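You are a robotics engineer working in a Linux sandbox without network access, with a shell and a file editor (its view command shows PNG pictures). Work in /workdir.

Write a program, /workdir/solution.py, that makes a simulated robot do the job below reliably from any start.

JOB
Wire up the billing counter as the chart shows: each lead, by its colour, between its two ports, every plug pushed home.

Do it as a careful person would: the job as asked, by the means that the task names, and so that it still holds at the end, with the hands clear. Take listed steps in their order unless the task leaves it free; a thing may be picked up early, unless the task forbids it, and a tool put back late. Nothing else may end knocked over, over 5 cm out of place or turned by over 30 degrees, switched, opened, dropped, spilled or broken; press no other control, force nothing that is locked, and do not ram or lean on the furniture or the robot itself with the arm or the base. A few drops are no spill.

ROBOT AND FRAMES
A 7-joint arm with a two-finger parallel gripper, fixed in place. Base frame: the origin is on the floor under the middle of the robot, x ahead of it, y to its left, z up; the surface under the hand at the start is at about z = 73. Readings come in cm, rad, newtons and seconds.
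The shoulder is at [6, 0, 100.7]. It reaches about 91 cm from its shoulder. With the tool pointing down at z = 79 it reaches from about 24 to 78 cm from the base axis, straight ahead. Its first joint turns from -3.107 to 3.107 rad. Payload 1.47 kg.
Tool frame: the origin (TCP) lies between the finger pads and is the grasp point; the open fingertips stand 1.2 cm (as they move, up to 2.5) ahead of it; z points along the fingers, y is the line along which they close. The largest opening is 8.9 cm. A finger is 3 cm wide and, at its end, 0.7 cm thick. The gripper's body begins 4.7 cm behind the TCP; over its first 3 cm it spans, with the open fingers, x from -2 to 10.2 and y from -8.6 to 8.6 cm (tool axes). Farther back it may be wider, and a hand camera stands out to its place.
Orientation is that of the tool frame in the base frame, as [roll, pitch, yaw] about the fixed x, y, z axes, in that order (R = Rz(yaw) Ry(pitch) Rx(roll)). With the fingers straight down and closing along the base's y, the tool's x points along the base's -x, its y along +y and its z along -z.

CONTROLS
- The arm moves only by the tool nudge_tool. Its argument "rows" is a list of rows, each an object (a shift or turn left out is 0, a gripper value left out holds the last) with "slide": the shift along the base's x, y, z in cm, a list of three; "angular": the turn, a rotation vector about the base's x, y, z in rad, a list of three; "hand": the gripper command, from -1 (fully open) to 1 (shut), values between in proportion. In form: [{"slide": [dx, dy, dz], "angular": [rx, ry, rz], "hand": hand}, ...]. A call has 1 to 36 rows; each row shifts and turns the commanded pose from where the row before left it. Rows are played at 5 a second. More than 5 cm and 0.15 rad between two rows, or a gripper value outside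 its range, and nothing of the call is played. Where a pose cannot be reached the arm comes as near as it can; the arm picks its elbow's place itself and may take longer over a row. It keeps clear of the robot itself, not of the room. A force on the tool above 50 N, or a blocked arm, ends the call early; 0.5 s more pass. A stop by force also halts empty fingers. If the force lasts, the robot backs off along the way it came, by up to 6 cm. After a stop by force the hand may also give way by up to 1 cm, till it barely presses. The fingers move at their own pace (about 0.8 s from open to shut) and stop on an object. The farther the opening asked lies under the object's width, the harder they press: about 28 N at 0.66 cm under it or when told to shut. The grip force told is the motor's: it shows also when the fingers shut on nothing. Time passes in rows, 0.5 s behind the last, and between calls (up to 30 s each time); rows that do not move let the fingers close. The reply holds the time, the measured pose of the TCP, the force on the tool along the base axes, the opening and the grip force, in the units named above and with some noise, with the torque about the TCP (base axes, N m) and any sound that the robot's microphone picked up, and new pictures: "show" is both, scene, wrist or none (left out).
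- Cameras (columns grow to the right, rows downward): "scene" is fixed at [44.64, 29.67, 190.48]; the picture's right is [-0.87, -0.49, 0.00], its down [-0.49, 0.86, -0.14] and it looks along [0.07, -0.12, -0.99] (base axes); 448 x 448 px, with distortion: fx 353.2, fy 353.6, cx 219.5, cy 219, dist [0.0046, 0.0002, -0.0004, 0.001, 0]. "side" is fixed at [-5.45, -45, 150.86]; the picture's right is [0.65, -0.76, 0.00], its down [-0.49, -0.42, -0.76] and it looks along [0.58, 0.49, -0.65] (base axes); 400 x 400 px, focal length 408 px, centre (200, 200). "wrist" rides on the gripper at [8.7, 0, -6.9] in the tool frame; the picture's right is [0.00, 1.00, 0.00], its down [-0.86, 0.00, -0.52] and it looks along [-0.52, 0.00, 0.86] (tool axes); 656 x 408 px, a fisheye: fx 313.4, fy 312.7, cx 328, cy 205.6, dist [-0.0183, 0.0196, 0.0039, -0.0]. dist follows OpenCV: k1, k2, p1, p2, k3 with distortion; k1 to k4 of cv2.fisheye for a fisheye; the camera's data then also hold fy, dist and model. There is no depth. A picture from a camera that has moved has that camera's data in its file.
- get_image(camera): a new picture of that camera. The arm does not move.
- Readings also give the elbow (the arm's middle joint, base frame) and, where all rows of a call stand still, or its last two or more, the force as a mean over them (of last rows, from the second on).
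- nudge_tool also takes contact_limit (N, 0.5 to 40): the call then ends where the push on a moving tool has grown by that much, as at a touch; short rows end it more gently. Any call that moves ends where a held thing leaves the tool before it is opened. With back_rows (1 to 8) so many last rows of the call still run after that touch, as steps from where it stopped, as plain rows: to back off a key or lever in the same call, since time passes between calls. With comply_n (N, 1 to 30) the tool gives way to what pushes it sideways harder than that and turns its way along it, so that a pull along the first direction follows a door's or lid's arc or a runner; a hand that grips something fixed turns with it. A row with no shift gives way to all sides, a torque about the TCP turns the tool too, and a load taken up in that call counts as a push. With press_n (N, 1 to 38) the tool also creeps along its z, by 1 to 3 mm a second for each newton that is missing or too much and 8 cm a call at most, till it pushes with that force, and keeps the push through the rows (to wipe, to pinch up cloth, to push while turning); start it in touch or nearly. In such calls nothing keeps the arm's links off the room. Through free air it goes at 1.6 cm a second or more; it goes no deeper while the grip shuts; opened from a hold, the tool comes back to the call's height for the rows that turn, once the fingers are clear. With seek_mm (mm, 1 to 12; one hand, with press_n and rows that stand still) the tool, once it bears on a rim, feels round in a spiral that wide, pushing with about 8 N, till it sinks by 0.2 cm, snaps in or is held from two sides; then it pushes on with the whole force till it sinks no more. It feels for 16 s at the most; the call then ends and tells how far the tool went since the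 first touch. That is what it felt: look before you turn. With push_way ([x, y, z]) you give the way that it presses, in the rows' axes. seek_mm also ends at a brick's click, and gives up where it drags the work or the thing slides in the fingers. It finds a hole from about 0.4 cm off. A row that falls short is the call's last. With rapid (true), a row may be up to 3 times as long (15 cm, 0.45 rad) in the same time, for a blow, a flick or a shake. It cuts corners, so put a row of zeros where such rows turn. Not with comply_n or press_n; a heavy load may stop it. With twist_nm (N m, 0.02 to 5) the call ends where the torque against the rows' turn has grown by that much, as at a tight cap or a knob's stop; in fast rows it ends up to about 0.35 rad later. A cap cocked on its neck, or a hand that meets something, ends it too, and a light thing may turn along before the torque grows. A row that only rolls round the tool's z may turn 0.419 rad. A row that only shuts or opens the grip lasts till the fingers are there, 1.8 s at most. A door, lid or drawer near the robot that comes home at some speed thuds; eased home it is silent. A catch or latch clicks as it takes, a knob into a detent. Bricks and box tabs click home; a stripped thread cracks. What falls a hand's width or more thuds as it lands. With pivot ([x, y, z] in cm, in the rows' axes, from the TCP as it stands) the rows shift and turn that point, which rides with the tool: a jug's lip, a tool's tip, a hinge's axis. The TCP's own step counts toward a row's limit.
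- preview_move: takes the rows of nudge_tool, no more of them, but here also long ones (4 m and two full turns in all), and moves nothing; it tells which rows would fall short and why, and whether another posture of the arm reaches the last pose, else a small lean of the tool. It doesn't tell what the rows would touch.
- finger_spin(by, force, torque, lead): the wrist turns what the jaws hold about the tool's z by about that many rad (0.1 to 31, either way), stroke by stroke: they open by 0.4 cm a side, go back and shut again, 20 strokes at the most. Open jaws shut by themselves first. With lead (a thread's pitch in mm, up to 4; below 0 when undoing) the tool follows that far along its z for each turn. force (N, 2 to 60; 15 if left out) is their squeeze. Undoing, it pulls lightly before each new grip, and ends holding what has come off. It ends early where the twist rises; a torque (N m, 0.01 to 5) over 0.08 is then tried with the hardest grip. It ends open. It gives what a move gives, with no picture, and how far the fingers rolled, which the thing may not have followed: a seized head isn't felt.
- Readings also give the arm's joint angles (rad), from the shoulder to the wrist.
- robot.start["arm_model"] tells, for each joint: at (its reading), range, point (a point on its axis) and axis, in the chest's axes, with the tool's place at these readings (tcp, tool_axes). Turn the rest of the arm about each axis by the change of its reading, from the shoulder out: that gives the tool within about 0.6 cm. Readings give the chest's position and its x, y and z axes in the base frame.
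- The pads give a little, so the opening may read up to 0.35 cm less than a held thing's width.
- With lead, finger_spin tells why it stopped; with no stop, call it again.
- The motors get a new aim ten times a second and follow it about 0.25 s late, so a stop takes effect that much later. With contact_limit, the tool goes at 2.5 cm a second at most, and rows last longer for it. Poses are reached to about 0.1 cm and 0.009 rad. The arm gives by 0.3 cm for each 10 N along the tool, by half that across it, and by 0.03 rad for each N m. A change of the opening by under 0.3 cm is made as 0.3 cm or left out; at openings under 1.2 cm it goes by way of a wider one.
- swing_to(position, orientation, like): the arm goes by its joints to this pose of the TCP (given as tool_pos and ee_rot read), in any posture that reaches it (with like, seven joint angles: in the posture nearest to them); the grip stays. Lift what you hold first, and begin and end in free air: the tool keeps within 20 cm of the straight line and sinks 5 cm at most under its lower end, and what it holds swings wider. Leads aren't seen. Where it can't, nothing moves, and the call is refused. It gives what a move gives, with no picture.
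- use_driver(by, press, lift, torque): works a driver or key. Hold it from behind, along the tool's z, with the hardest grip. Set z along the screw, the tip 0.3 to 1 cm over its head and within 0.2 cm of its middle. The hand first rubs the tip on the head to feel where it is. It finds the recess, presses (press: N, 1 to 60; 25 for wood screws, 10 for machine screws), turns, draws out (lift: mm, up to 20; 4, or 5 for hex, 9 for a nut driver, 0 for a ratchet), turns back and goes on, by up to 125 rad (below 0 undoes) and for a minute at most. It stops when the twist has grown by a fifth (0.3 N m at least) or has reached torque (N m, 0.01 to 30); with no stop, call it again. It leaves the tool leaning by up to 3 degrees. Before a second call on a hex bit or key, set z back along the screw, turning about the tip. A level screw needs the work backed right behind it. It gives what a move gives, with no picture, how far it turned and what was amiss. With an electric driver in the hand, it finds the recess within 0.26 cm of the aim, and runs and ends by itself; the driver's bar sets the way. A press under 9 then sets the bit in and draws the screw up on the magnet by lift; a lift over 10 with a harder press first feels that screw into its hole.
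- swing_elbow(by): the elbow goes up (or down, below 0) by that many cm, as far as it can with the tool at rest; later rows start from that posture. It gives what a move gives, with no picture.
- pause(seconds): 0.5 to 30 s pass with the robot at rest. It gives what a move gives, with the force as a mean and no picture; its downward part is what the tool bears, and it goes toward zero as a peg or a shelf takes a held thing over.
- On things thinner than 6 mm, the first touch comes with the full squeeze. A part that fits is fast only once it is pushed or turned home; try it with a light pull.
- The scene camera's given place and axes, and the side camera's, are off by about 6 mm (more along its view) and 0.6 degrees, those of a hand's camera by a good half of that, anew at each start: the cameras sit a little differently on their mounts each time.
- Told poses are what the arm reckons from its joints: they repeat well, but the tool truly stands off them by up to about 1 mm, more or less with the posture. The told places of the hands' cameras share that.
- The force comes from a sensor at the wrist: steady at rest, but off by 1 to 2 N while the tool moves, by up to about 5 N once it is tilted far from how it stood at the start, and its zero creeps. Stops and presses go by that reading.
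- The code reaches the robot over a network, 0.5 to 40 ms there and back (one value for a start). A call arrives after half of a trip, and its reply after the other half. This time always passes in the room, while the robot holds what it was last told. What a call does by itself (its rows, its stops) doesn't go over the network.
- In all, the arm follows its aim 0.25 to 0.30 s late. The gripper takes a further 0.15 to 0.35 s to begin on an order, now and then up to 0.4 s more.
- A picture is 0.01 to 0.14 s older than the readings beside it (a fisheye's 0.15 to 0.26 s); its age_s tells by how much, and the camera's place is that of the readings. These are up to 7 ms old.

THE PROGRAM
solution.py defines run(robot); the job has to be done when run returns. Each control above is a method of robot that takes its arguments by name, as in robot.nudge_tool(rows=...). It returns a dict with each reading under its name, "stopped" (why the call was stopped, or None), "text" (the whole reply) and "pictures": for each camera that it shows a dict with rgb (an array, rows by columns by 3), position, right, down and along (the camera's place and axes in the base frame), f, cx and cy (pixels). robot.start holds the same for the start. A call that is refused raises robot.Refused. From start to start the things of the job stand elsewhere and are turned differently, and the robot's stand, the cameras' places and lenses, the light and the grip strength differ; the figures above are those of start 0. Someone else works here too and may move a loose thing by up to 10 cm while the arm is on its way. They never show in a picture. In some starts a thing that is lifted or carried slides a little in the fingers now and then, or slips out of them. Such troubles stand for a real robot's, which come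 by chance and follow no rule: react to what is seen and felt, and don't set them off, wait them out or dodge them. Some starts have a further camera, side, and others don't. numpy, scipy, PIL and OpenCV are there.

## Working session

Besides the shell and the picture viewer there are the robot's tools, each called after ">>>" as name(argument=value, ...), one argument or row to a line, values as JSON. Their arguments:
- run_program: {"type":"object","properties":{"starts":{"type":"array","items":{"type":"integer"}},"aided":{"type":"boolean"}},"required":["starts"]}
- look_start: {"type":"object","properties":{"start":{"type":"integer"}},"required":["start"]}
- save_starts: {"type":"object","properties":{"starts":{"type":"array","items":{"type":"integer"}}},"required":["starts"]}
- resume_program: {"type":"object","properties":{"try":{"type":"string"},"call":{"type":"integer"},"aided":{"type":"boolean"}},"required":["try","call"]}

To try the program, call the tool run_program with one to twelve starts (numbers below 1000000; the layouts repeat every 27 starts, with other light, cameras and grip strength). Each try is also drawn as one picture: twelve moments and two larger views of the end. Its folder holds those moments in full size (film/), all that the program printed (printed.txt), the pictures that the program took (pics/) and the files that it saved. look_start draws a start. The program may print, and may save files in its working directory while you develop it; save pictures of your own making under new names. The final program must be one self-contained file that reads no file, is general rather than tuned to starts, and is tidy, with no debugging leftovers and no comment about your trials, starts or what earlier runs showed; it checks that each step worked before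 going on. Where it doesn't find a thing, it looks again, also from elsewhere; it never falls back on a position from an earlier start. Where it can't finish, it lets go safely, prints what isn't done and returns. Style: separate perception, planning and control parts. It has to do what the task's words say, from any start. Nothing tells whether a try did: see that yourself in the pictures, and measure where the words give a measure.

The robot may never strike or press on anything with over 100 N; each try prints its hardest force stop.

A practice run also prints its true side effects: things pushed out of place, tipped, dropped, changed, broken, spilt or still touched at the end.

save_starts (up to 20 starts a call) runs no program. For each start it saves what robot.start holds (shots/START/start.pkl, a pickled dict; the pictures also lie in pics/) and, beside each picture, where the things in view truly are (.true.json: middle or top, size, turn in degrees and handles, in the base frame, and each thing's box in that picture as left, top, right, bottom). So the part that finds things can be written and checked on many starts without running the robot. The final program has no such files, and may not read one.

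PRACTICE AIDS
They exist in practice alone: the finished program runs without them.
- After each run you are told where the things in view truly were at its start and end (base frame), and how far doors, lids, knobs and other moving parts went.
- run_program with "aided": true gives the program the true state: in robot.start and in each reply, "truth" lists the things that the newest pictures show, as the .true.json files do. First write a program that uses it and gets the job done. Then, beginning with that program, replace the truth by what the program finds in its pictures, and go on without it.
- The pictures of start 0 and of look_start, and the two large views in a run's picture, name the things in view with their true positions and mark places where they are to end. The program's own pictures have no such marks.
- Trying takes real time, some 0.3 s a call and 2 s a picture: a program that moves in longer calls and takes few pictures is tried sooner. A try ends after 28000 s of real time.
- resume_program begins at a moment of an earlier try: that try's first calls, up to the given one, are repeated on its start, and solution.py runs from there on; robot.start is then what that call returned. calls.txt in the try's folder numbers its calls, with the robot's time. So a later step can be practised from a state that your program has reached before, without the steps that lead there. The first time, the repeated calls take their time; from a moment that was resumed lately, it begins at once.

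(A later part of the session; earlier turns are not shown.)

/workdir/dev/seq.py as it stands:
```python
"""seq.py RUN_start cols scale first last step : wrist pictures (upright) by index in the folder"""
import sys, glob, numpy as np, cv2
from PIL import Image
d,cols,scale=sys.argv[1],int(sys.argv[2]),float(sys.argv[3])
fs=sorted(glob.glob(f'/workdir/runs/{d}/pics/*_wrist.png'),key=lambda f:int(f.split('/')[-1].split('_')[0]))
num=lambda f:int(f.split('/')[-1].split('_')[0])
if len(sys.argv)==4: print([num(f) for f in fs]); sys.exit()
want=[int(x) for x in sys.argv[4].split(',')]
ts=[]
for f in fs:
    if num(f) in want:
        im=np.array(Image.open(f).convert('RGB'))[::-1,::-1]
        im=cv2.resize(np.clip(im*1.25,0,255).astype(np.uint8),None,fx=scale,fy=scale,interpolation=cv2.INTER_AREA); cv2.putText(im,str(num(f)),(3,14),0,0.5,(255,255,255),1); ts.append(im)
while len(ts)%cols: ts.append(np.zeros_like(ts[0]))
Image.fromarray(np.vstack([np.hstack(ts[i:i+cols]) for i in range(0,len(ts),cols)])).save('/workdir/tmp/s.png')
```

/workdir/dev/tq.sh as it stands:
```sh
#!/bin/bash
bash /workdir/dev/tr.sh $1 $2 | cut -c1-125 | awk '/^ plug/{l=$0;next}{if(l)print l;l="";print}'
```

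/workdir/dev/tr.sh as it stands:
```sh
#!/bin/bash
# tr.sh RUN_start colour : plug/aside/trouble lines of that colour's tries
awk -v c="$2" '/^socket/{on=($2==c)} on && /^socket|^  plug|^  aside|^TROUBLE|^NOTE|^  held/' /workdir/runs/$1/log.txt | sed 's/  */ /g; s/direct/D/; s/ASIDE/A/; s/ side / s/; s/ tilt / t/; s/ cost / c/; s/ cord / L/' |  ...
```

>>> run_program(
  starts=[96,92,78,72,73,51,87,88],
)

```text
start 96: the program ran to its end; ended at 1626 s after 601 calls; force stops 0; side effects: none; picture: runs/047_start96/film.png
truly, at the start (base frame, cm): yellow lead middle [13.3, 53.9, 73.4]; yellow plug middle [15.4, 67.9, 73.7], turned -26.0 degrees; yellow plug middle [22.2, 65.3, 73.7], turned -23.0 degrees; blue lead middle [15.2, 49.9, 73.4]; blue plug middle [24.5, 60.5, 73.7], turned -51.0 degrees; blue plug middle [28.4, 54.6, 73.6], turned -56.0 degrees; purple lead middle [32.2, 31.6, 73.3]; purple plug middle [33.6, 45.6, 73.6], turned -20.0 degrees; purple plug middle [40.4, 43.1, 73.6], turned -20.0 degrees; green lead middle [41.7, 19.1, 73.3]; green plug middle [41.2, 33.2, 73.7], turned -18.0 degrees; green plug middle [48.3, 31.8, 73.7], turned -13.0 degrees; red lead middle [41.9, 12.1, 73.4]; red plug middle [49.0, 24.2, 73.7], turned -37.0 degrees; red plug middle [53.9, 19.4, 73.7], turned -47.0 degrees; orange lead middle [54.3, -5.0, 73.3]
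truly, at the end (base frame, cm): yellow lead middle [25.9, 49.4, 76.8]; yellow plug middle [25.2, 66.9, 77.0], turned -45.0 degrees; yellow plug middle [42.4, 49.8, 83.4], turned -45.0 degrees; blue lead middle [22.0, 55.2, 76.4]; blue plug middle [18.0, 73.8, 77.0], turned -43.0 degrees; blue plug middle [39.3, 52.6, 83.4], turned -45.0 degrees; purple lead middle [30.4, 43.9, 76.9]; purple plug middle [32.1, 59.7, 77.0], turned -44.0 degrees; purple plug middle [45.2, 46.6, 83.3], turned -45.0 degrees; green lead middle [48.9, 24.0, 75.4]; green plug middle [55.4, 36.7, 77.0], turned -45.0 degrees; green plug middle [61.3, 30.8, 77.0], turned -44.0 degrees; red lead middle [57.6, 23.7, 76.4]; red plug middle [73.8, 18.0, 77.0], turned -46.0 degrees; red plug middle [51.1, 40.7, 83.3], turned -46.0 degrees; orange lead middle [48.1, 27.3, 76.6]
Setback: the green plug did not go into its port.
All plugs are home.

start 92: the program ran to its end; ended at 1230 s after 465 calls; force stops 0; side effects: none; picture: runs/047_start92/film.png
truly, at the start (base frame, cm): yellow lead middle [29.8, 49.9, 73.3]; yellow plug middle [43.0, 44.4, 73.7], turned -127.0 degrees; yellow plug middle [38.6, 38.6, 73.7], turned -127.0 degrees; blue lead middle [25.8, 25.2, 73.4]; blue plug middle [39.8, 27.4, 73.7], turned -96.0 degrees; blue plug middle [39.0, 20.2, 73.6], turned -96.0 degrees; purple lead middle [37.4, 28.7, 73.3]; purple plug middle [51.0, 24.8, 73.6], turned -121.0 degrees; purple plug middle [47.3, 18.6, 73.6], turned -121.0 degrees; green lead middle [36.9, -7.2, 73.4]; green plug middle [48.6, 0.7, 73.7], turned -69.0 degrees; green plug middle [51.2, -5.9, 73.7], turned -74.0 degrees; red lead middle [37.7, -14.5, 73.4]; red plug middle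 [51.6, -18.9, 73.7], turned -112.0 degrees; red plug middle [47.1, -24.1, 73.7], turned -123.0 degrees; orange lead middle [22.7, -23.2, 73.1]
truly, at the end (base frame, cm): yellow lead middle [43.2, 21.7, 76.9]; yellow plug middle [55.1, 34.5, 77.0], turned -90.0 degrees; yellow plug middle [55.1, 10.2, 83.4], turned -90.0 degrees; blue lead middle [45.4, 26.5, 77.0]; blue plug middle [54.9, 44.5, 77.0], turned -89.0 degrees; blue plug middle [54.9, 14.4, 83.4], turned -90.0 degrees; purple lead middle [43.6, 17.5, 76.9]; purple plug middle [54.9, 24.5, 77.0], turned -90.0 degrees; purple plug middle [54.9, 6.0, 83.4], turned -91.0 degrees; green lead middle [41.5, -12.4, 74.8]; green plug middle [55.0, -8.3, 77.1], turned -87.0 degrees; green plug middle [55.1, -16.5, 77.0], turned -89.0 degrees; red lead middle [51.1, -16.9, 76.0]; red plug middle [54.9, -2.3, 83.3], turned -91.0 degrees; red plug middle [55.0, -34.4, 77.0], turned -91.0 degrees; orange lead middle [43.2, -9.7, 77.0]
Setback: the fingers did not close on the plug as planned.
All plugs are home.

start 78: the program ran to its end; ended at 1336 s after 498 calls; force stops 0; side effects: none; picture: runs/047_start78/film.png
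truly, at the start (base frame, cm): yellow lead middle [50.1, 26.2, 73.4]; yellow plug middle [59.8, 36.6, 73.7], turned -57.0 degrees; yellow plug middle [63.8, 30.6, 73.7], turned -57.0 degrees; blue lead middle [45.5, 19.4, 73.4]; blue plug middle [59.4, 21.5, 73.7], turned -97.0 degrees; blue plug middle [58.6, 14.3, 73.6], turned -96.0 degrees; purple lead middle [44.1, -1.1, 73.3]; purple plug middle [56.0, 6.6, 73.6], turned -72.0 degrees; purple plug middle [58.2, -0.3, 73.6], turned -72.0 degrees; green lead middle [46.7, -14.7, 73.4]; green plug middle [58.1, -7.0, 73.7], turned -64.0 degrees; green plug middle [61.3, -13.5, 73.7], turned -64.0 degrees; red lead middle [31.8, -16.9, 73.1]; red plug middle [45.8, -15.2, 73.7], turned -98.0 degrees; red plug middle [44.8, -22.3, 73.7], turned -98.0 degrees; orange lead middle [48.9, -32.1, 73.3]
truly, at the end (base frame, cm): yellow lead middle [57.7, 17.9, 76.1]; yellow plug middle [63.8, 40.4, 73.7], turned -19.0 degrees; yellow plug middle [65.1, 0.2, 83.4], turned -90.0 degrees; blue lead middle [56.9, 18.3, 76.9]; blue plug middle [64.9, 4.4, 83.3], turned -90.0 degrees; blue plug middle [64.9, 34.5, 77.0], turned -88.0 degrees; purple lead middle [52.6, 4.5, 76.7]; purple plug middle [64.9, 14.5, 77.0], turned -90.0 degrees; purple plug middle [64.9, -4.0, 83.3], turned -90.0 degrees; green lead middle [51.7, -21.4, 74.6]; green plug middle [65.1, -18.2, 77.0], turned -90.0 degrees; green plug middle [65.1, -26.5, 77.0], turned -90.0 degrees; red lead middle [55.0, -27.0, 76.7]; red plug middle [65.0, -12.4, 83.3], turned -90.0 degrees; red plug middle [64.9, -44.4, 76.9], turned -92.0 degrees; orange lead middle [53.8, -21.6, 76.9]
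Setback: no plug of the lead can be reached.
Setback: no plug of the lead can be reached.
Setback: no plug of the lead can be reached.
Setback: no plug of the lead can be reached.
Setback: no plug of the lead can be reached.
Setback: no plug of the lead can be reached.
Setback: no plug of the lead can be reached.
Setback: no plug of the lead can be reached.
Setback: no plug of the lead can be reached.
Setback: no plug of the lead can be reached.
Setback: no plug of the lead can be reached.
Setback: no plug of the lead can be reached.
Setback: no plug of the lead can be reached.
Setback: no plug of the lead can be reached.
Setback: no plug of the lead can be reached.
Setback: no plug of the lead can be reached.
Setback: no plug of the lead can be reached.
Setback: no plug of the lead can be reached.
Plugs that were not seen to be home: left yellow

start 72: the program ran to its end; ended at 1227 s after 458 calls; force stops 0; side effects: none; picture: runs/047_start72/film.png
truly, at the start (base frame, cm): yellow lead middle [-6.7, 60.8, 73.3]; yellow plug middle [5.3, 68.5, 73.7], turned -72.0 degrees; yellow plug middle [7.5, 61.6, 73.7], turned -72.0 degrees; blue lead middle [9.2, 55.5, 73.3]; blue plug middle [19.8, 64.7, 73.6], turned -64.0 degrees; blue plug middle [23.0, 58.3, 73.6], turned -64.0 degrees; purple lead middle [19.7, 42.2, 73.3]; purple plug middle [25.9, 54.8, 73.6], turned -41.0 degrees; purple plug middle [31.4, 50.1, 73.6], turned -41.0 degrees; green lead middle [31.2, 26.1, 73.3]; green plug middle [39.4, 37.8, 73.7], turned -50.0 degrees; green plug middle [44.1, 32.3, 73.7], turned -50.0 degrees; red lead middle [49.7, 15.0, 73.4]; red plug middle [49.9, 29.5, 73.7], turned -13.0 degrees; red plug middle [56.4, 26.7, 73.7],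 turned -16.0 degrees; orange lead middle [55.3, 7.9, 73.4]
truly, at the end (base frame, cm): yellow lead middle [22.4, 53.0, 76.8]; yellow plug middle [21.7, 70.4, 77.0], turned -45.0 degrees; yellow plug middle [38.8, 53.3, 83.4], turned -45.0 degrees; blue lead middle [18.1, 58.9, 76.7]; blue plug middle [14.5, 77.3, 77.0], turned -44.0 degrees; blue plug middle [35.7, 56.1, 83.4], turned -45.0 degrees; purple lead middle [27.0, 47.4, 76.7]; purple plug middle [28.6, 63.2, 76.9], turned -44.0 degrees; purple plug middle [41.7, 50.2, 83.3], turned -45.0 degrees; green lead middle [44.9, 28.1, 74.7]; green plug middle [51.8, 40.3, 77.0], turned -46.0 degrees; green plug middle [57.7, 34.4, 77.0], turned -46.0 degrees; red lead middle [51.6, 26.4, 76.7]; red plug middle [47.6, 44.2, 83.4], turned -45.0 degrees; red plug middle [70.3, 21.5, 77.0], turned -45.0 degrees; orange lead middle [44.7, 30.6, 76.9]
All plugs are home.

start 73: the program ran to its end; ended at 1148 s after 449 calls; force stops 0; side effects: none; picture: runs/047_start73/film.png
truly, at the start (base frame, cm): yellow lead middle [28.3, 38.6, 73.3]; yellow plug middle [40.1, 46.6, 73.7], turned -70.0 degrees; yellow plug middle [42.6, 39.9, 73.7], turned -70.0 degrees; blue lead middle [24.5, 24.6, 73.3]; blue plug middle [38.6, 24.9, 73.6], turned -104.0 degrees; blue plug middle [36.9, 17.9, 73.6], turned -104.0 degrees; purple lead middle [36.5, 7.8, 73.4]; purple plug middle [49.3, 13.3, 73.6], turned -79.0 degrees; purple plug middle [50.6, 6.4, 73.6], turned -88.0 degrees; green lead middle [31.6, 0.8, 73.4]; green plug middle [44.9, -0.5, 73.7], turned -113.0 degrees; green plug middle [44.3, -7.2, 73.7], turned -112.0 degrees; red lead middle [31.1, -21.7, 73.4]; red plug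 middle [44.2, -17.0, 73.7], turned -85.0 degrees; red plug middle [45.2, -24.2, 73.7], turned -86.0 degrees; orange lead middle [40.8, -21.5, 73.3]
truly, at the end (base frame, cm): yellow lead middle [43.2, 21.7, 76.8]; yellow plug middle [55.1, 34.5, 77.0], turned -89.0 degrees; yellow plug middle [55.1, 10.2, 83.4], turned -90.0 degrees; blue lead middle [44.7, 28.6, 76.4]; blue plug middle [54.9, 44.5, 77.0], turned -89.0 degrees; blue plug middle [54.9, 14.4, 83.3], turned -90.0 degrees; purple lead middle [42.9, 13.8, 76.5]; purple plug middle [54.9, 24.5, 77.0], turned -88.0 degrees; purple plug middle [54.9, 6.0, 83.3], turned -90.0 degrees; green lead middle [42.5, -8.4, 75.2]; green plug middle [55.1, -8.2, 77.0], turned -90.0 degrees; green plug middle [55.1, -16.4, 77.0], turned -92.0 degrees; red lead middle [45.3, -16.8, 76.4]; red plug middle [55.0, -2.4, 83.4], turned -90.0 degrees; red plug middle [55.0, -34.5, 76.9], turned -90.0 degrees; orange lead middle [44.2, -12.7, 77.2]
All plugs are home.

start 51: the program ran to its end; ended at 1261 s after 462 calls; force stops 0; side effects: none; picture: runs/047_start51/film.png
truly, at the start (base frame, cm): yellow lead middle [50.1, 26.2, 73.4]; yellow plug middle [59.8, 36.6, 73.7], turned -57.0 degrees; yellow plug middle [63.8, 30.6, 73.7], turned -57.0 degrees; blue lead middle [45.5, 19.4, 73.4]; blue plug middle [59.4, 21.5, 73.7], turned -97.0 degrees; blue plug middle [58.6, 14.3, 73.6], turned -96.0 degrees; purple lead middle [44.1, -1.1, 73.3]; purple plug middle [56.0, 6.6, 73.6], turned -72.0 degrees; purple plug middle [58.2, -0.3, 73.6], turned -72.0 degrees; green lead middle [46.7, -14.7, 73.4]; green plug middle [58.1, -7.0, 73.7], turned -64.0 degrees; green plug middle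 [61.3, -13.5, 73.7], turned -64.0 degrees; red lead middle [31.8, -16.9, 73.1]; red plug middle [45.8, -15.2, 73.7], turned -98.0 degrees; red plug middle [44.8, -22.3, 73.7], turned -98.0 degrees; orange lead middle [48.9, -32.1, 73.3]
truly, at the end (base frame, cm): yellow lead middle [53.3, 11.7, 76.8]; yellow plug middle [65.1, 24.5, 77.0], turned -90.0 degrees; yellow plug middle [65.1, 0.2, 83.4], turned -91.0 degrees; blue lead middle [55.3, 17.6, 76.2]; blue plug middle [64.9, 34.5, 76.9], turned -90.0 degrees; blue plug middle [64.9, 4.4, 83.3], turned -90.0 degrees; purple lead middle [52.5, 4.4, 76.7]; purple plug middle [64.9, 14.5, 76.9], turned -88.0 degrees; purple plug middle [64.9, -4.0, 83.4], turned -90.0 degrees; green lead middle [51.7, -21.4, 74.6]; green plug middle [65.1, -18.2, 77.0], turned -90.0 degrees; green plug middle [65.1, -26.5, 77.0], turned -90.0 degrees; red lead middle [55.1, -26.9, 76.8]; red plug middle [65.0, -12.4, 83.4], turned -90.0 degrees; red plug middle [65.0, -44.4, 76.9], turned -92.0 degrees; orange lead middle [53.9, -21.5, 77.0]
All plugs are home.

start 87: the program ran to its end; ended at 1180 s after 432 calls; force stops 0; side effects: none; picture: runs/047_start87/film.png
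truly, at the start (base frame, cm): yellow lead middle [45.4, 31.9, 73.3]; yellow plug middle [54.1, 43.2, 73.7], turned -52.0 degrees; yellow plug middle [58.5, 37.5, 73.7], turned -52.0 degrees; blue lead middle [28.6, 14.4, 73.2]; blue plug middle [42.7, 14.7, 73.6], turned -103.0 degrees; blue plug middle [41.0, 7.7, 73.6], turned -104.0 degrees; purple lead middle [41.2, 8.1, 73.3]; purple plug middle [55.1, 10.4, 73.6], turned -95.0 degrees; purple plug middle [54.4, 3.3, 73.6], turned -95.0 degrees; green lead middle [42.9, -14.2, 73.7]; green plug middle [52.0, -3.5, 73.7], turned -55.0 degrees; green plug middle [56.1, -9.4, 73.7], turned -55.0 degrees; red lead middle [31.9, -16.0, 73.3]; red plug middle [45.8, -18.2, 73.7], turned -114.0 degrees; red plug middle [42.9, -24.8, 73.7], turned -114.0 degrees; orange lead middle [42.9, -35.6, 73.3]
truly, at the end (base frame, cm): yellow lead middle [50.8, 15.4, 75.7]; yellow plug middle [60.1, 29.5, 77.0], turned -90.0 degrees; yellow plug middle [60.1, 5.2, 83.4], turned -90.0 degrees; blue lead middle [52.4, 21.3, 76.9]; blue plug middle [59.9, 39.4, 77.0], turned -88.0 degrees; blue plug middle [59.9, 9.3, 83.4], turned -88.0 degrees; purple lead middle [48.5, 11.5, 76.6]; purple plug middle [59.9, 19.5, 77.0], turned -90.0 degrees; purple plug middle [59.9, 1.0, 83.4], turned -90.0 degrees; green lead middle [46.7, -17.3, 75.0]; green plug middle [60.1, -13.2, 77.0], turned -90.0 degrees; green plug middle [60.1, -21.5, 77.0], turned -90.0 degrees; red lead middle [50.2, -22.9, 76.6]; red plug middle [60.0, -7.4, 83.4], turned -90.0 degrees; red plug middle [60.0, -39.5, 77.0], turned -90.0 degrees; orange lead middle [48.1, -15.0, 77.1]
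Setback: the fingers did not close on the plug as planned.
All plugs are home.

start 88: the program ran to its end; ended at 1163 s after 421 calls; force stops 0; side effects: none; picture: runs/047_start88/film.png
truly, at the start (base frame, cm): yellow lead middle [-2.5, 60.3, 73.3]; yellow plug middle [8.6, 69.2, 73.7], turned -66.0 degrees; yellow plug middle [11.6, 62.7, 73.7], turned -66.0 degrees; blue lead middle [19.5, 47.6, 73.3]; blue plug middle [27.4, 59.3, 73.6], turned -49.0 degrees; blue plug middle [32.1, 53.8, 73.6], turned -49.0 degrees; purple lead middle [26.7, 35.9, 73.3]; purple plug middle [34.1, 47.9, 73.6], turned -46.0 degrees; purple plug middle [39.1, 42.6, 73.6], turned -46.0 degrees; green lead middle [37.2, 27.5, 73.3]; green plug middle [42.5, 40.7, 73.7], turned -37.0 degrees; green plug middle [48.3, 36.4, 73.7], turned -37.0 degrees; red lead middle [47.4, 13.6, 73.3]; red plug middle [53.8, 26.1, 73.7], turned -42.0 degrees; red plug middle [59.1, 21.3, 73.7], turned -42.0 degrees; orange lead middle [62.4, -5.0, 73.3]
truly, at the end (base frame, cm): yellow lead middle [25.9, 49.4, 76.8]; yellow plug middle [25.2, 66.9, 77.0], turned -45.0 degrees; yellow plug middle [42.4, 49.7, 83.4], turned -45.0 degrees; blue lead middle [21.9, 55.3, 76.4]; blue plug middle [18.0, 73.8, 77.0], turned -44.0 degrees; blue plug middle [39.2, 52.6, 83.3], turned -45.0 degrees; purple lead middle [30.4, 43.9, 76.9]; purple plug middle [32.1, 59.7, 77.0], turned -44.0 degrees; purple plug middle [45.2, 46.6, 83.3], turned -45.0 degrees; green lead middle [49.0, 24.0, 74.7]; green plug middle [55.4, 36.7, 77.0], turned -45.0 degrees; green plug middle [61.2, 30.8, 77.0], turned -45.0 degrees; red lead middle [55.1, 22.7, 76.5]; red plug middle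 [51.1, 40.7, 83.3], turned -45.0 degrees; red plug middle [73.8, 18.0, 76.9], turned -46.0 degrees; orange lead middle [48.1, 27.1, 76.9]
All plugs are home.
```

```bash
cd /workdir; python3 dev/sm.py 047; bash dev/tq.sh 047_start78 yellow | head -70; grep -n "^socket" runs/047_start78/log.txt | head -40
```

```text
51 S15/12 BL~ pu.24+ pu.19+ RE~ gr.24+ gr.20+ YE~ bl.19+ bl.17+ ye.21+ ye^.21+ OR~ re.18+ re^.22+ or.20+ or~ or.23+ ch [-0.05 0.06 f0.84]
72 S15/12 BL~ pu.19+ pu.26+ bl.19+ bl.19+ ye.19+ ye~ ye.19+ RE~ gr.26+ gr.24+ RE~ or.19+ or.19+ re^.21+ re~ re.19+ ch [-0.05 0.04 f0.81]
73 S16/12 BL~ pu.25+ pu.19+ bl.26+ bl.26+ ye^.20+ ye.19+ OR RE~ gr.25+ gr~ gr%20+ OR~ re.19+ re.19+ or.+ or.27+ ch [-0.11 0.07 f0.89]
78 S15/12 BL~ pu.22+ pu.28+ RE~ gr.19+ gr.25+ BL~ YE~{upright} bl^.20+ bl.19+ ye.20+ ye!(can be reached) ye!(can be reached) ye!(can be reached) ye!(can be reached) ye!(can be reached) ye!(can be reached) OR~ re.24+ re^.22+ or.26+ or~ or.26+ ye!(can be reached) ye!(can be reached) ye!(can be reached) ye!(can be reached) ye!(can be reached) ye!(can be reached) ye!(can be reached) ye!(can be reached) ye!(can be reached) ye!(can be reached) ye!(can be reached) ye!(can be reached) ch [-0.08 0.08 f0.85]
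87 S16/12 gr.18+ gr.22+ or.19+ or.23+ re^.18+ re.16+ BL~ ye.27+ ye~ ye.19+ PU~ bl.19+ bl^%%19+ pu~!(plug as planned) pu.19+ pu^.21+ ch [-0.10 0.08 f0.89]
88 S15/12 BL~ pu.26+ pu.21+ bl.16+ bl.24+ ye.19+ ye~ ye.18+ RE~ gr.16+ gr.27+ re.24+ re.20+ or.17+ or.19+ ch [-0.12 0.07 f0.88]
92 S16/12 PU~ bl.21+ bl^.20+ pu.22+ pu.14+ ye.21+ ye.20+ GR~ re.19+ re~ re.17+ gr{rolled 1.19}~!(plug as planned) gr^%32+ gr%.17+ or^.23+ or.19+ ch [-0.08 0.08 f0.85]
96 S16/12 BL~ pu.20+ pu.25+ GR~ re.20+ re~<pop> re.21+ gr^...s!(into its port) gr---^%33+ gr.13+ or.18+ or.21+ YE~ bl.26+ bl.17+ ye.20+ ye~ ye.18+ ch--- re---^.20+ ch [-0.05 0.13 f0.87]
socket yellow 2 try 1 719.0
 plug [-3.01 22.87] 0.43 0.91 L36 -> 0 D c1.6 at -0.6 w1.7 o3.3 s-1 t0.25 k 48
 held [ 0.07 -0.03] drop -0.00 pitch 0.01 fit 0.81 port [-0.01 -0.02] 0.72 k 49
socket yellow 1 try 1 790.1
 plug [-2.73 40.13] 1.25 0.88 L15 -> 24 None k 51
TROUBLE no plug of the lead can be reached
socket yellow 1 try 2 806.0
 plug [-2.73 40.08] 1.25 0.89 L16 -> 24 None k 52
TROUBLE no plug of the lead can be reached
socket yellow 1 try 3 809.9
 plug [-2.75 40.13] 1.25 0.87 L15 -> 24 None k 53
TROUBLE no plug of the lead can be reached
socket yellow 1 try 4 813.7
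 plug [-2.73 40.09] 1.25 0.88 L16 -> 24 None k 54
TROUBLE no plug of the lead can be reached
socket yellow 1 try 5 817.5
 plug [-2.74 40.09] 1.24 0.87 L17 -> 24 None k 55
TROUBLE no plug of the lead can be reached
socket yellow 1 try 6 821.3
 plug [-2.72 40.09] 1.25 0.88 L15 -> 24 None k 56
TROUBLE no plug of the lead can be reached
socket yellow 1 try 7 1194.4
 plug [-2.77 40.1 ] 1.25 0.88 L16 -> 24 None k 84
TROUBLE no plug of the lead can be reached
socket yellow 1 try 8 1209.5
 plug [-2.76 40.07] 1.25 0.87 L17 -> 24 None k 85
TROUBLE no plug of the lead can be reached
socket yellow 1 try 9 1212.8
 plug [-2.7 40.13] 1.25 0.88 L15 -> 24 None k 86
TROUBLE no plug of the lead can be reached
socket yellow 1 try 10 1216.1
 plug [-2.72 40.09] 1.25 0.88 L16 -> 24 None k 87
TROUBLE no plug of the lead can be reached
socket yellow 1 try 11 1219.3
 plug [-2.73 40.12] 1.25 0.88 L17 -> 24 None k 88
TROUBLE no plug of the lead can be reached
socket yellow 1 try 12 1222.6
 plug [-2.74 40.1 ] 1.25 0.88 L15 -> 24 None k 89
TROUBLE no plug of the lead can be reached
socket yellow 1 try 13 1226.0
 plug [-2.73 40.11] 1.24 0.88 L16 -> 24 None k 90
TROUBLE no plug of the lead can be reached
socket yellow 1 try 14 1229.2
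 plug [-2.78 40.06] 1.24 0.88 L17 -> 24 None k 91
TROUBLE no plug of the lead can be reached
socket yellow 1 try 15 1232.4
 plug [-2.75 40.09] 1.25 0.87 L15 -> 24 None k 92
TROUBLE no plug of the lead can be reached
socket yellow 1 try 16 1235.9
 plug [-2.74 40.12] 1.25 0.88 L16 -> 24 None k 93
TROUBLE no plug of the lead can be reached
socket yellow 1 try 17 1239.4
 plug [-2.76 40.05] 1.25 0.88 L16 -> 24 None k 94
TROUBLE no plug of the lead can be reached
socket yellow 1 try 18 1242.7
 plug [-2.76 40.08] 1.24 0.87 L15 -> 24 None k 95
TROUBLE no plug of the lead can be reached
32:socket BLUE for purple 107.3
57:socket purple 2 try 1 154.9
92:socket purple 1 try 1 207.2
126:socket RED for green 271.3
152:socket green 2 try 1 330.1
189:socket green 1 try 1 387.7
225:socket BLUE for yellow 454.5
251:socket YELLOW for blue 515.7
282:socket blue 2 try 1 586.1
322:socket blue 1 try 1 656.4
356:socket yellow 2 try 1 719.0
392:socket yellow 1 try 1 790.1
398:socket yellow 1 try 2 806.0
403:socket yellow 1 try 3 809.9
408:socket yellow 1 try 4 813.7
413:socket yellow 1 try 5 817.5
418:socket yellow 1 try 6 821.3
423:socket ORANGE for red 824.9
450:socket red 2 try 1 884.2
488:socket red 1 try 1 941.8
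522:socket orange 2 try 1 1001.8
558:socket orange 1 try 1 1070.2
582:socket orange 1 try 2 1127.8
617:socket yellow 1 try 7 1194.4
623:socket yellow 1 try 8 1209.5
628:socket yellow 1 try 9 1212.8
633:socket yellow 1 try 10 1216.1
638:socket yellow 1 try 11 1219.3
643:socket yellow 1 try 12 1222.6
648:socket yellow 1 try 13 1226.0
653:socket yellow 1 try 14 1229.2
658:socket yellow 1 try 15 1232.4
663:socket yellow 1 try 16 1235.9
668:socket yellow 1 try 17 1239.4
673:socket yellow 1 try 18 1242.7
678:socket check
```

View /workdir/runs/047_start78/film.png

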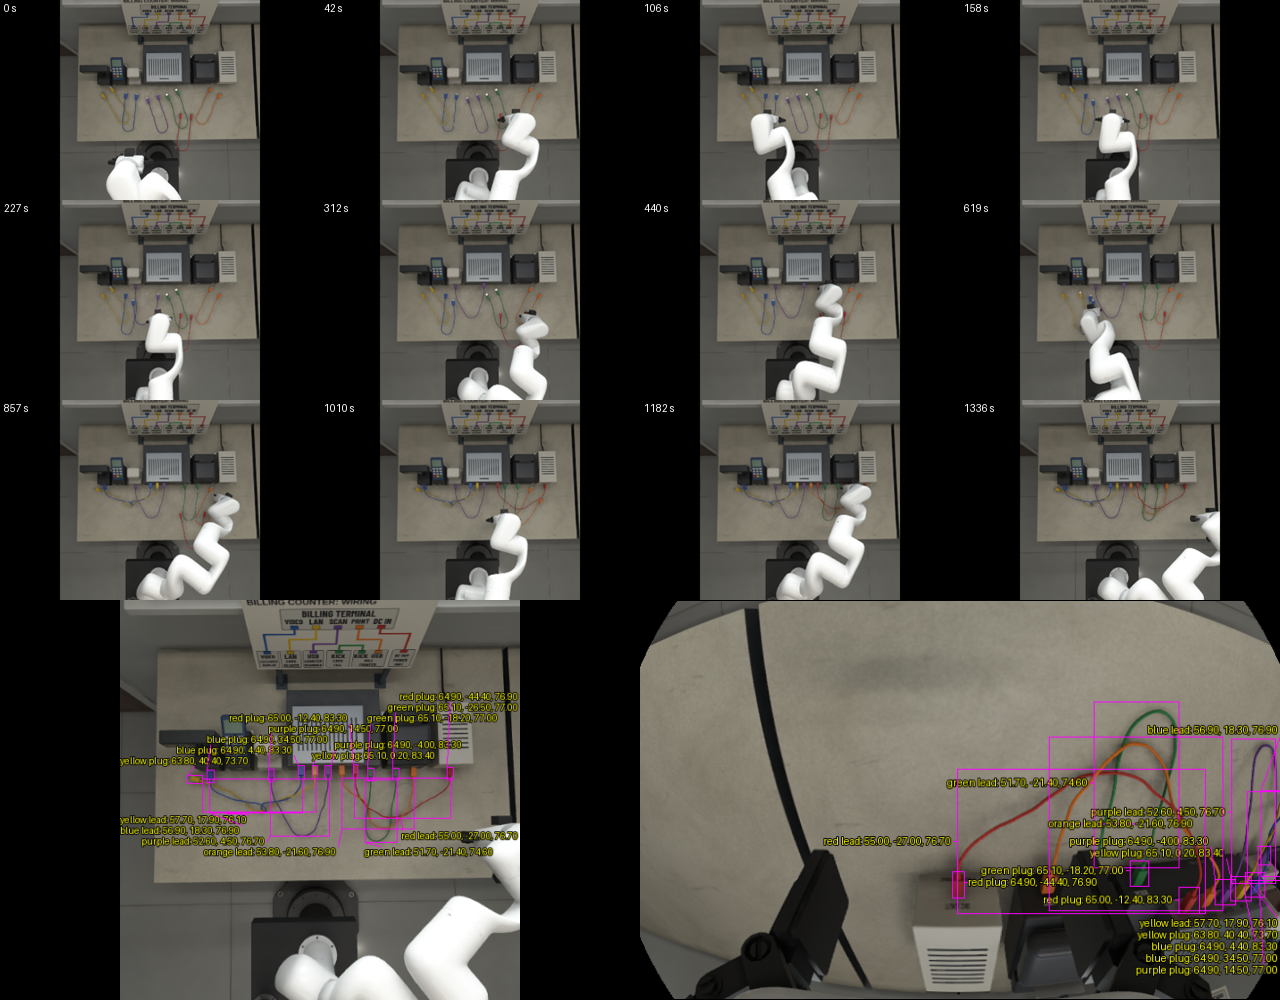

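```bash
cd /workdir; sed -n 225,397p runs/047_start78/log.txt | grep -v "^   play\|^   swing" | cut -c1-200; python3 dev/seq.py 047_start78 | tail -3 | cut -c1-1500
```

```text
socket BLUE for yellow 454.5
  plug [-7.01 21.46] -0.12 0.83 cord 36 -> 35 ASIDE cost 5.8 at -0.6 w2.2 o3.8 side 1 tilt 0.25 k 29
  plug [-7.01 21.46] -0.12 0.83 cord 36 -> 4 ASIDE cost 5.8 at -0.6 w2.2 o3.8 side 1 tilt 0.25 k 30
  plug [-7.01 21.51] -0.13 0.92 cord 36 -> 35 ASIDE cost 5.8 at -0.6 w2.2 o3.8 side 1 tilt 0.25 k 31
  aside to [-7.  18.5] -0.26 cost 20.1 turn 0.13 
socket YELLOW for blue 515.7
  plug [-2.91 30.38] 0.57 0.83 cord 36 -> 24 ASIDE cost 6.3 at 0.0 w1.7 o3.3 side -1 tilt 0.50 k 32
  plug [-2.91 30.38] 0.57 0.83 cord 36 -> 0 ASIDE cost 6.3 at 0.0 w1.7 o3.3 side -1 tilt 0.50 k 33
  plug [-2.89 30.46] 0.58 0.91 cord 36 -> 0 ASIDE cost 6.3 at 0.0 w1.7 o3.3 side -1 tilt 0.50 k 34
  aside to [-7.  24.5] 0.41 cost 13.4 turn -0.52 
NOTE upright
socket blue 2 try 1 586.1
  plug [-11.66  16.41] 0.13 0.78 cord 36 -> 35 direct cost 3.1 at -1.4 w2.2 o3.1 side 1 tilt 0.25 k 35
  plug [-11.66  16.41] 0.13 0.78 cord 36 -> 4 direct cost 3.2 at -1.4 w2.2 o3.1 side 1 tilt 0.25 k 36
  plug [-11.77  16.45] 0.12 0.83 cord 36 -> 35 direct cost 6.2 at -1.4 w2.2 o3.8 side 1 tilt 0.25 DETOUR-4.0 k 37
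  held [ 0.04 -0.01] drop -0.03 pitch -0.01 fit 0.68 port [0.03 0.02] 0.87 k 38
  out [ 0.49  0.06 -0.09] [-8.  -1.6  1.1]  
  out [ 0.49  0.06 -0.09] [-8.  -1.6  1.1]  
  out [ 0.02  0.06 -0.07] [-19.4  -1.8   2.1]  SNAP
  out [ 0.02  0.06 -0.07] [-19.4  -1.8   2.1]  SNAP
  seated 0.01 0.91 blue 0.0 k 39
socket blue 1 try 1 656.4
  plug [-9.02 19.73] -1.01 0.83 cord 36 -> 4 direct cost 1.4 at -0.6 w2.2 o3.8 side 1 tilt 0.25 k 40
  plug [-8.99 19.83] -1.01 0.91 cord 36 -> 4 direct cost 1.4 at -0.6 w2.2 o3.8 side 1 tilt 0.25 k 41
  held [0.07 0.01] drop 0.02 pitch 0.00 fit 0.77 port [-0.   -0.01] 0.77 k 42
  out [ 0.29 -0.01 -0.04] [-9.   0.8  2.2]  
  out [ 0.29 -0.01 -0.04] [-9.   0.8  2.2]  
  out [-0.21 -0.02 -0.07] [-18.9  -0.3   2.7]  SNAP
  out [-0.21 -0.02 -0.07] [-18.9  -0.3   2.7]  SNAP
  seated 0.16 0.86 blue 0.0 k 43
socket yellow 2 try 1 719.0
  plug [-6.42 36.48] 0.32 0.83 cord 36 -> 24 direct cost 1.4 at -0.6 w1.7 o3.3 side 1 tilt 0.25 k 44
  plug [-6.42 36.48] 0.32 0.83 cord 36 -> 0 direct cost 1.5 at -0.6 w1.7 o3.3 side 1 tilt 0.25 k 45
  plug [-3.08 22.8 ] 0.42 0.81 cord 36 -> 24 direct cost 1.6 at -0.6 w1.7 o3.3 side 1 tilt 0.25 k 46
  plug [-3.08 22.8 ] 0.42 0.81 cord 36 -> 0 direct cost 1.6 at -0.6 w1.7 o3.3 side -1 tilt 0.25 k 47
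  plug [-3.01 22.87] 0.43 0.91 cord 36 -> 0 direct cost 1.6 at -0.6 w1.7 o3.3 side -1 tilt 0.25 k 48
  held [ 0.07 -0.03] drop -0.00 pitch 0.01 fit 0.81 port [-0.01 -0.02] 0.72 k 49
  out [ 0.52 -0.03 -0.08] [-8.7  0.8  2.8]  
  out [ 0.52 -0.03 -0.08] [-8.7  0.8  2.8]  
  out [-0.   -0.04 -0.04] [-19.3   0.    3.2]  SNAP
  out [-0.   -0.04 -0.04] [-19.3   0.    3.2]  SNAP
  seated 0.01 0.89 yellow 0.0 k 50
socket yellow 1 try 1 790.1
  plug [-2.73 40.13] 1.25 0.88 cord 15 -> 24 None k 51
TROUBLE no plug of the lead can be reachedTraceback (most recent call last):
  File "/workdir/dev/seq.py", line 4, in <module>
    d,cols,scale=sys.argv[1],int(sys.argv[2]),float(sys.argv[3])
                                 ~~~~~~~~^^^
IndexError: list index out of range
```

```bash
cd /workdir; cat dev/seq.py; python3 dev/seq.py 047_start78 3 0.7 | tail -2 | cut -c1-1500; sed -n 251,283p runs/047_start78/log.txt | cut -c1-170; cat dev/t_clear.py | head -30; sed -n '/^def hand_points/,/^def /p' src/1_geometry.py
```

```text
"""seq.py RUN_start cols scale first last step : wrist pictures (upright) by index in the folder"""
import sys, glob, numpy as np, cv2
from PIL import Image
d,cols,scale=sys.argv[1],int(sys.argv[2]),float(sys.argv[3])
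fs=sorted(glob.glob(f'/workdir/runs/{d}/pics/*_wrist.png'),key=lambda f:int(f.split('/')[-1].split('_')[0]))
num=lambda f:int(f.split('/')[-1].split('_')[0])
if len(sys.argv)==4: print([num(f) for f in fs]); sys.exit()
want=[int(x) for x in sys.argv[4].split(',')]
ts=[]
for f in fs:
    if num(f) in want:
        im=np.array(Image.open(f).convert('RGB'))[::-1,::-1]
        im=cv2.resize(np.clip(im*1.25,0,255).astype(np.uint8),None,fx=scale,fy=scale,interpolation=cv2.INTER_AREA); cv2.putText(im,str(num(f)),(3,14),0,0.5,(255,255,255),1); ts.append(im)
while len(ts)%cols: ts.append(np.zeros_like(ts[0]))
Image.fromarray(np.vstack([np.hstack(ts[i:i+cols]) for i in range(0,len(ts),cols)])).save('/workdir/tmp/s.png')
[0, 4, 5, 7, 8, 9, 11, 12, 19, 20, 21, 23, 24, 25, 27, 28, 32, 36, 39, 42, 44, 49, 67, 70, 74, 83, 95, 99, 103, 114, 124, 128, 131, 148, 151, 154, 164, 176, 180, 183, 192, 205, 209, 212, 228, 230, 235, 256, 259, 261, 263, 266, 279, 289, 292, 295, 305, 315, 319, 323, 333, 341, 344, 346, 348, 351, 353, 355, 357, 360, 378, 380, 383, 394, 404, 408, 411, 422, 430, 434, 437, 445, 455, 458, 462, 480, 483, 491, 502, 505, 507, 509, 511, 513, 515, 517, 519, 521, 523, 525, 528, 530, 532, 534, 536, 540, 542, 544, 547, 549, 551, 553]
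socket YELLOW for blue 515.7
   swing t518.3 p[44.54 30.4  97.  ] q[ 0.65  0.07  0.02  1.95 -0.    1.12 -2.47] F[0.1 0.4 0.1] g8.88  
   play 4 {'show': 'wrist'} t519.6 p[44.54 30.4  97.01] q[ 0.65  0.07  0.02  1.95 -0.    1.12 -2.47] F[-0.2  0.2  0. ] g8.88  
  plug [-2.91 30.38] 0.57 0.83 cord 36 -> 24 ASIDE cost 6.3 at 0.0 w1.7 o3.3 side -1 tilt 0.50 k 32
  plug [-2.91 30.38] 0.57 0.83 cord 36 -> 0 ASIDE cost 6.3 at 0.0 w1.7 o3.3 side -1 tilt 0.50 k 33
   swing t528.1 p[44.51 29.75 97.03] q[ 0.7   0.05 -0.05  1.97  0.    1.11  2.99] F[-0.3  0.1  0.3] g8.88  
   play 1 {'contact_limit': 5.0} t529.7 p[44.51 29.75 97.03] q[ 0.7   0.05 -0.04  1.97  0.    1.11  2.99] F[-0.1  0.   0.1] g3.52  
   play 4 {'contact_limit': 5.0} t536.9 p[59.25 29.8  88.91] q[ 0.53  0.31 -0.02  2.08  0.29  0.27  2.74] F[0.2 0.4 0.2] g3.52  
   play 5 {'contact_limit': 5.0, 'show': 'wrist'} t541.1 p[62.54 29.68 82.11] q[ 0.55  0.52 -0.04  1.99  0.34  0.13  2.77] F[ 0.3 -0.2  0.2] g3.52  
  plug [-2.89 30.46] 0.58 0.91 cord 36 -> 0 ASIDE cost 6.3 at 0.0 w1.7 o3.3 side -1 tilt 0.50 k 34
  aside to [-7.  24.5] 0.41 cost 13.4 turn -0.52 
   play 1 {'contact_limit': 4.0} t544.2 p[62.61 29.83 79.02] q[0.5  0.6  0.01 1.97 0.36 0.07 2.72] F[ 0.2 -0.1  0. ] g3.2  
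   play 5 {'contact_limit': 6} t546.0 p[62.62 29.86 76.14] q[0.49 0.67 0.04 1.95 0.38 0.03 2.7 ] F[ 0.5 -0.1 -0.5] g3.2  
   play 2 {} t546.9 p[62.59 29.85 76.14] q[0.49 0.67 0.04 1.95 0.38 0.03 2.7 ] F[ 0.5 -0.2 -0.2] g3.2  
   play 2 {} t547.8 p[62.61 29.81 76.06] q[0.47 0.67 0.06 1.96 0.38 0.01 2.69] F[0.5 0.  0. ] g3.2  
   play 1 {} t549.2 p[62.62 29.81 76.07] q[0.46 0.67 0.07 1.96 0.38 0.01 2.68] F[ 0.2  0.2 -0.2] g1.73  
   play 3 {'contact_limit': 6.0} t551.9 p[57.6  29.78 78.01] q[ 0.55  0.53  0.03  2.15  0.42 -0.04  2.71] F[ 0.5  0.1 -0.1] g1.73  
   play 1 {'contact_limit': 6.0} t552.8 p[57.6  29.78 79.17] q[0.57 0.49 0.01 2.15 0.42 0.   2.72] F[ 0.5 -0.4 -0.4] g1.73  
   play 4 {'contact_limit': 6.0} t555.5 p[58.36 24.5  79.  ] q[ 1.22  0.62 -0.66  2.15  0.8   0.09  3.03] F[ 0.5  0.1 -0.4] g1.68  
   play 1 {'contact_limit': 6.0} t556.2 p[58.27 24.51 79.13] q[ 1.22  0.62 -0.67  2.15  0.79  0.1   3.03] F[ 0.4 -0.1 -0.5] g1.68  
   play 4 {'contact_limit': 5} t557.9 p[58.31 24.43 76.29] q[ 1.21  0.71 -0.63  2.1   1.    0.08  2.88] F[ 0.  -0.1 -0.1] g1.68  
   play 1 {} t559.0 p[58.3  24.44 76.26] q[ 1.21  0.71 -0.63  2.1   1.    0.08  2.88] F[ 0.   0.  -0.2] g3.27  
   play 1 {'contact_limit': 5.0} t560.4 p[58.31 24.39 78.25] q[ 1.31  0.7  -0.75  2.11  1.02  0.15  2.87] F[ 0.4  0.2 -0.4] g3.27  
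   play 1 {} t561.5 p[58.31 24.4  78.25] q[ 1.31  0.7  -0.75  2.11  1.02  0.15  2.87] F[ 0.3  0.1 -0.2] g5.08  
   play 3 {'contact_limit': 5.0} t566.3 p[58.31 24.39 88.99] q[ 1.69  0.69 -1.26  2.12  0.93  0.47  2.96] F[ 0.3 -0.1  0. ] g5.08  
   play 7 {'contact_limit': 5.0} t573.2 p[44.47 24.41 97.01] q[ 2.16  0.43 -1.75  2.07  0.46  1.19  2.64] F[-0.3  0.5 -0.2] g8.88  
NOTE upright
   swing t575.0 p[ 49.78  18.93 104.98] q[ 1.89  0.28 -1.64  1.79  0.28  1.39  2.42] F[0.2 0.  0.2] g8.88  
   swing t578.4 p[ 49.91  18.85 105.02] q[ 0.65  0.   -0.24  1.8   0.    1.35  2.64] F[-0.3  0.1  0.1] g8.88  
   swing t584.8 p[44.49 30.36 96.99] q[ 0.62  0.07  0.05  1.95 -0.01  1.12 -2.47] F[0.1 0.  0.3] g8.88  
   play 4 {'show': 'wrist'} t586.1 p[44.5  30.36 97.  ] q[ 0.62  0.07  0.05  1.95 -0.01  1.12 -2.47] F[0.  0.1 0.2] g8.88  
socket blue 2 try 1 586.1
   swing t589.3 p[44.56 17.44 97.04] q[ 0.49 -0.15 -0.06  2.2  -0.01  1.1  -2.71] F[ 0.3 -0.1  0.6] g8.88  
from t_miss import *
import inspect, multiprocessing as mp
src=inspect.getsource(sol.find_labels).replace('clearness > 0.55','clearness > 0.25').replace('def find_labels','def low_labels').replace('(float(clear), anchor)','(float(clear), anchor, find_opening(face_detail(view, face_grid(row, anchor, PATCH_HALF))[0])[1].max())').replace('> 0.016','> 0.008')
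exec(src,sol.__dict__)
def one(d):
    cv2.setNumThreads(1)
    row,leads,mount=state_of(d); n=int(open(f'/workdir/runs/{d}/log.txt').read().split('survey ')[1].split(']')[1].split()[0])
    views=[v.mounted(mount) for v in views_of(d)[:n]]
    labs=[(c,o,a,frontal(v,row,a)) for v in views for c,a,o in sol.low_labels(v,row)]
    S=[(l.colour,s) for l in leads for s in l.sockets]
    best=[max([(round(c,2),round(float(o),3)) for c,o,a,f in labs if np.linalg.norm(a-s.port.anchor)<0.8],default=(0,0),key=lambda t:min(t[0]/0.55,t[1]/0.016))+(col[:2],round(s.height)) for col,s in S]
    false=sorted([(round(c,2),round(float(o),3),*row.to_row(a)[1:].round().astype(int).tolist()) for c,o,a,f in labs if o>0.016 and c>0.33 and all(np.linalg.norm(a-s.port.anchor)>2.8 for _,s in S)])[::-1]
    return d[-2:],sorted(best)[:2],len(false),[f for f in false if abs(f[3]-5)<1.3 or abs(f[3]-11.4)<1.3][:2]
ds=[d.split('/')[-1] for d in sorted(glob.glob('/workdir/runs/042_*'))]+['035_start50','034_start27','035_start39','035_start46','034_start30']
with mp.Pool(4) as p:
    for r in p.imap(one,ds): print(*r)
def hand_points(gap):
    """Points in the tool frame that outline the fingers, the gripper's body, its camera and the wrist."""
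    boxes = [*finger_boxes(gap), ([-2.0, -6.4, -7.7], [2.0, 6.4, -4.7]), ([2.0, -2.5, -8.5], [10.2, 2.5, -4.7])]
    rings = [radius * ahead(angle) - UP * back for angle in np.arange(16) * math.pi / 8
             for radius, back in ((3.75, 7.7), (3.75, 11.0), (4.5, 14.0), (4.5, 20.0))]
    return np.vstack([box_points(low, high, 1.0) for low, high in boxes] + rings)


@dataclass(frozen=True)
class Row:
    """The plane of the devices' fronts.  Its coordinates are (into it, left, height)."""
    heading: float
    distance: float
    table_z: float = NOMINAL_TABLE_Z

    @property
    def axes(self):
        return level_axes(self.heading)

    def to_base(self, point):
        return (np.asarray(point, float) + [self.distance, 0, self.table_z]) @ self.axes.T

    def to_row(self, point):
        return np.asarray(point, float) @ self.axes - [self.distance, 0, self.table_z]

    def tool_pose(self, point, tilt=0.0, heading=0.0, roll=0.0):
        return Pose(self.to_base(point), tool_axes(self.heading + heading, tilt, roll))


@dataclass(frozen=True)
class View:
    """A picture with its camera and, for the hand's camera, the state of the hand."""
    rgb: np.ndarray
    position: np.ndarray
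    axes: np.ndarray
    focal: np.ndarray
    centre: np.ndarray
    distortion: np.ndarray
    fisheye: bool
    tool: Pose = None
    gap: float = None

    @classmethod
    def of(cls, picture, tool=None, gap=None):
        axes = np.column_stack([picture["right"], picture["down"], picture["along"]])
        return cls(picture["rgb"], np.array(picture["position"], float),
                   Rotation.from_matrix(axes).as_matrix(),
                   np.array([picture["f"], picture.get("fy", picture["f"])]),
                   np.array([picture["cx"], picture["cy"]]),
                   np.array(picture.get("dist", np.zeros(5)), float),
                   picture.get("model") == "fisheye", tool, gap)

    def mounted(self, error):
        """The view with its camera shifted and turned by error, in its own axes."""
        return replace(self, position=self.position + self.axes @ error[:3],
                       axes=self.axes @ turn(error[3:]))

    def _stretch(self, square):
        k = self.distortion
        if self.fisheye:
            return 1 + square * (k[0] + square * (k[1] + square * (k[2] + square * k[3])))
        return 1 + square * (k[0] + square * k[1])

    def project(self, points):
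        local = (np.asarray(points, float) - self.position) @ self.axes
        side = np.hypot(local[..., 0], local[..., 1]) + 1e-9
        angle = np.minimum(np.arctan2(side, local[..., 2]), 1.5)
        radius = angle if self.fisheye else np.tan(angle)
        scale = radius * self._stretch(radius ** 2) / side
        return local[..., :2] * scale[..., None] * self.focal + self.centre

    def rays(self, pixels):
        flat = (np.asarray(pixels, float) - self.centre) / self.focal
        seen = np.linalg.norm(flat, axis=-1) + 1e-9
        radius = seen
        for _ in range(6):
            radius = seen / self._stretch(radius ** 2)
        angle = radius if self.fisheye else np.arctan(radius)
        across = flat * (np.sin(angle) / seen)[..., None]
        return np.concatenate([across, np.cos(angle)[..., None]], -1) @ self.axes.T

    def sample(self, image, points):
        """The values of a picture-sized image where a 2-D array of points is seen."""
        pixels = self.project(points).astype(np.float32)
        return cv2.remap(image, pixels[..., 0], pixels[..., 1], cv2.INTER_LINEAR)


def plane_grid(origin, right, down, size, step):
```

```bash
cd /workdir; python3 dev/seq.py 047_start78 3 0.7 228,230,235,256,292,315,319,323,344
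```

```text
(no output)
```

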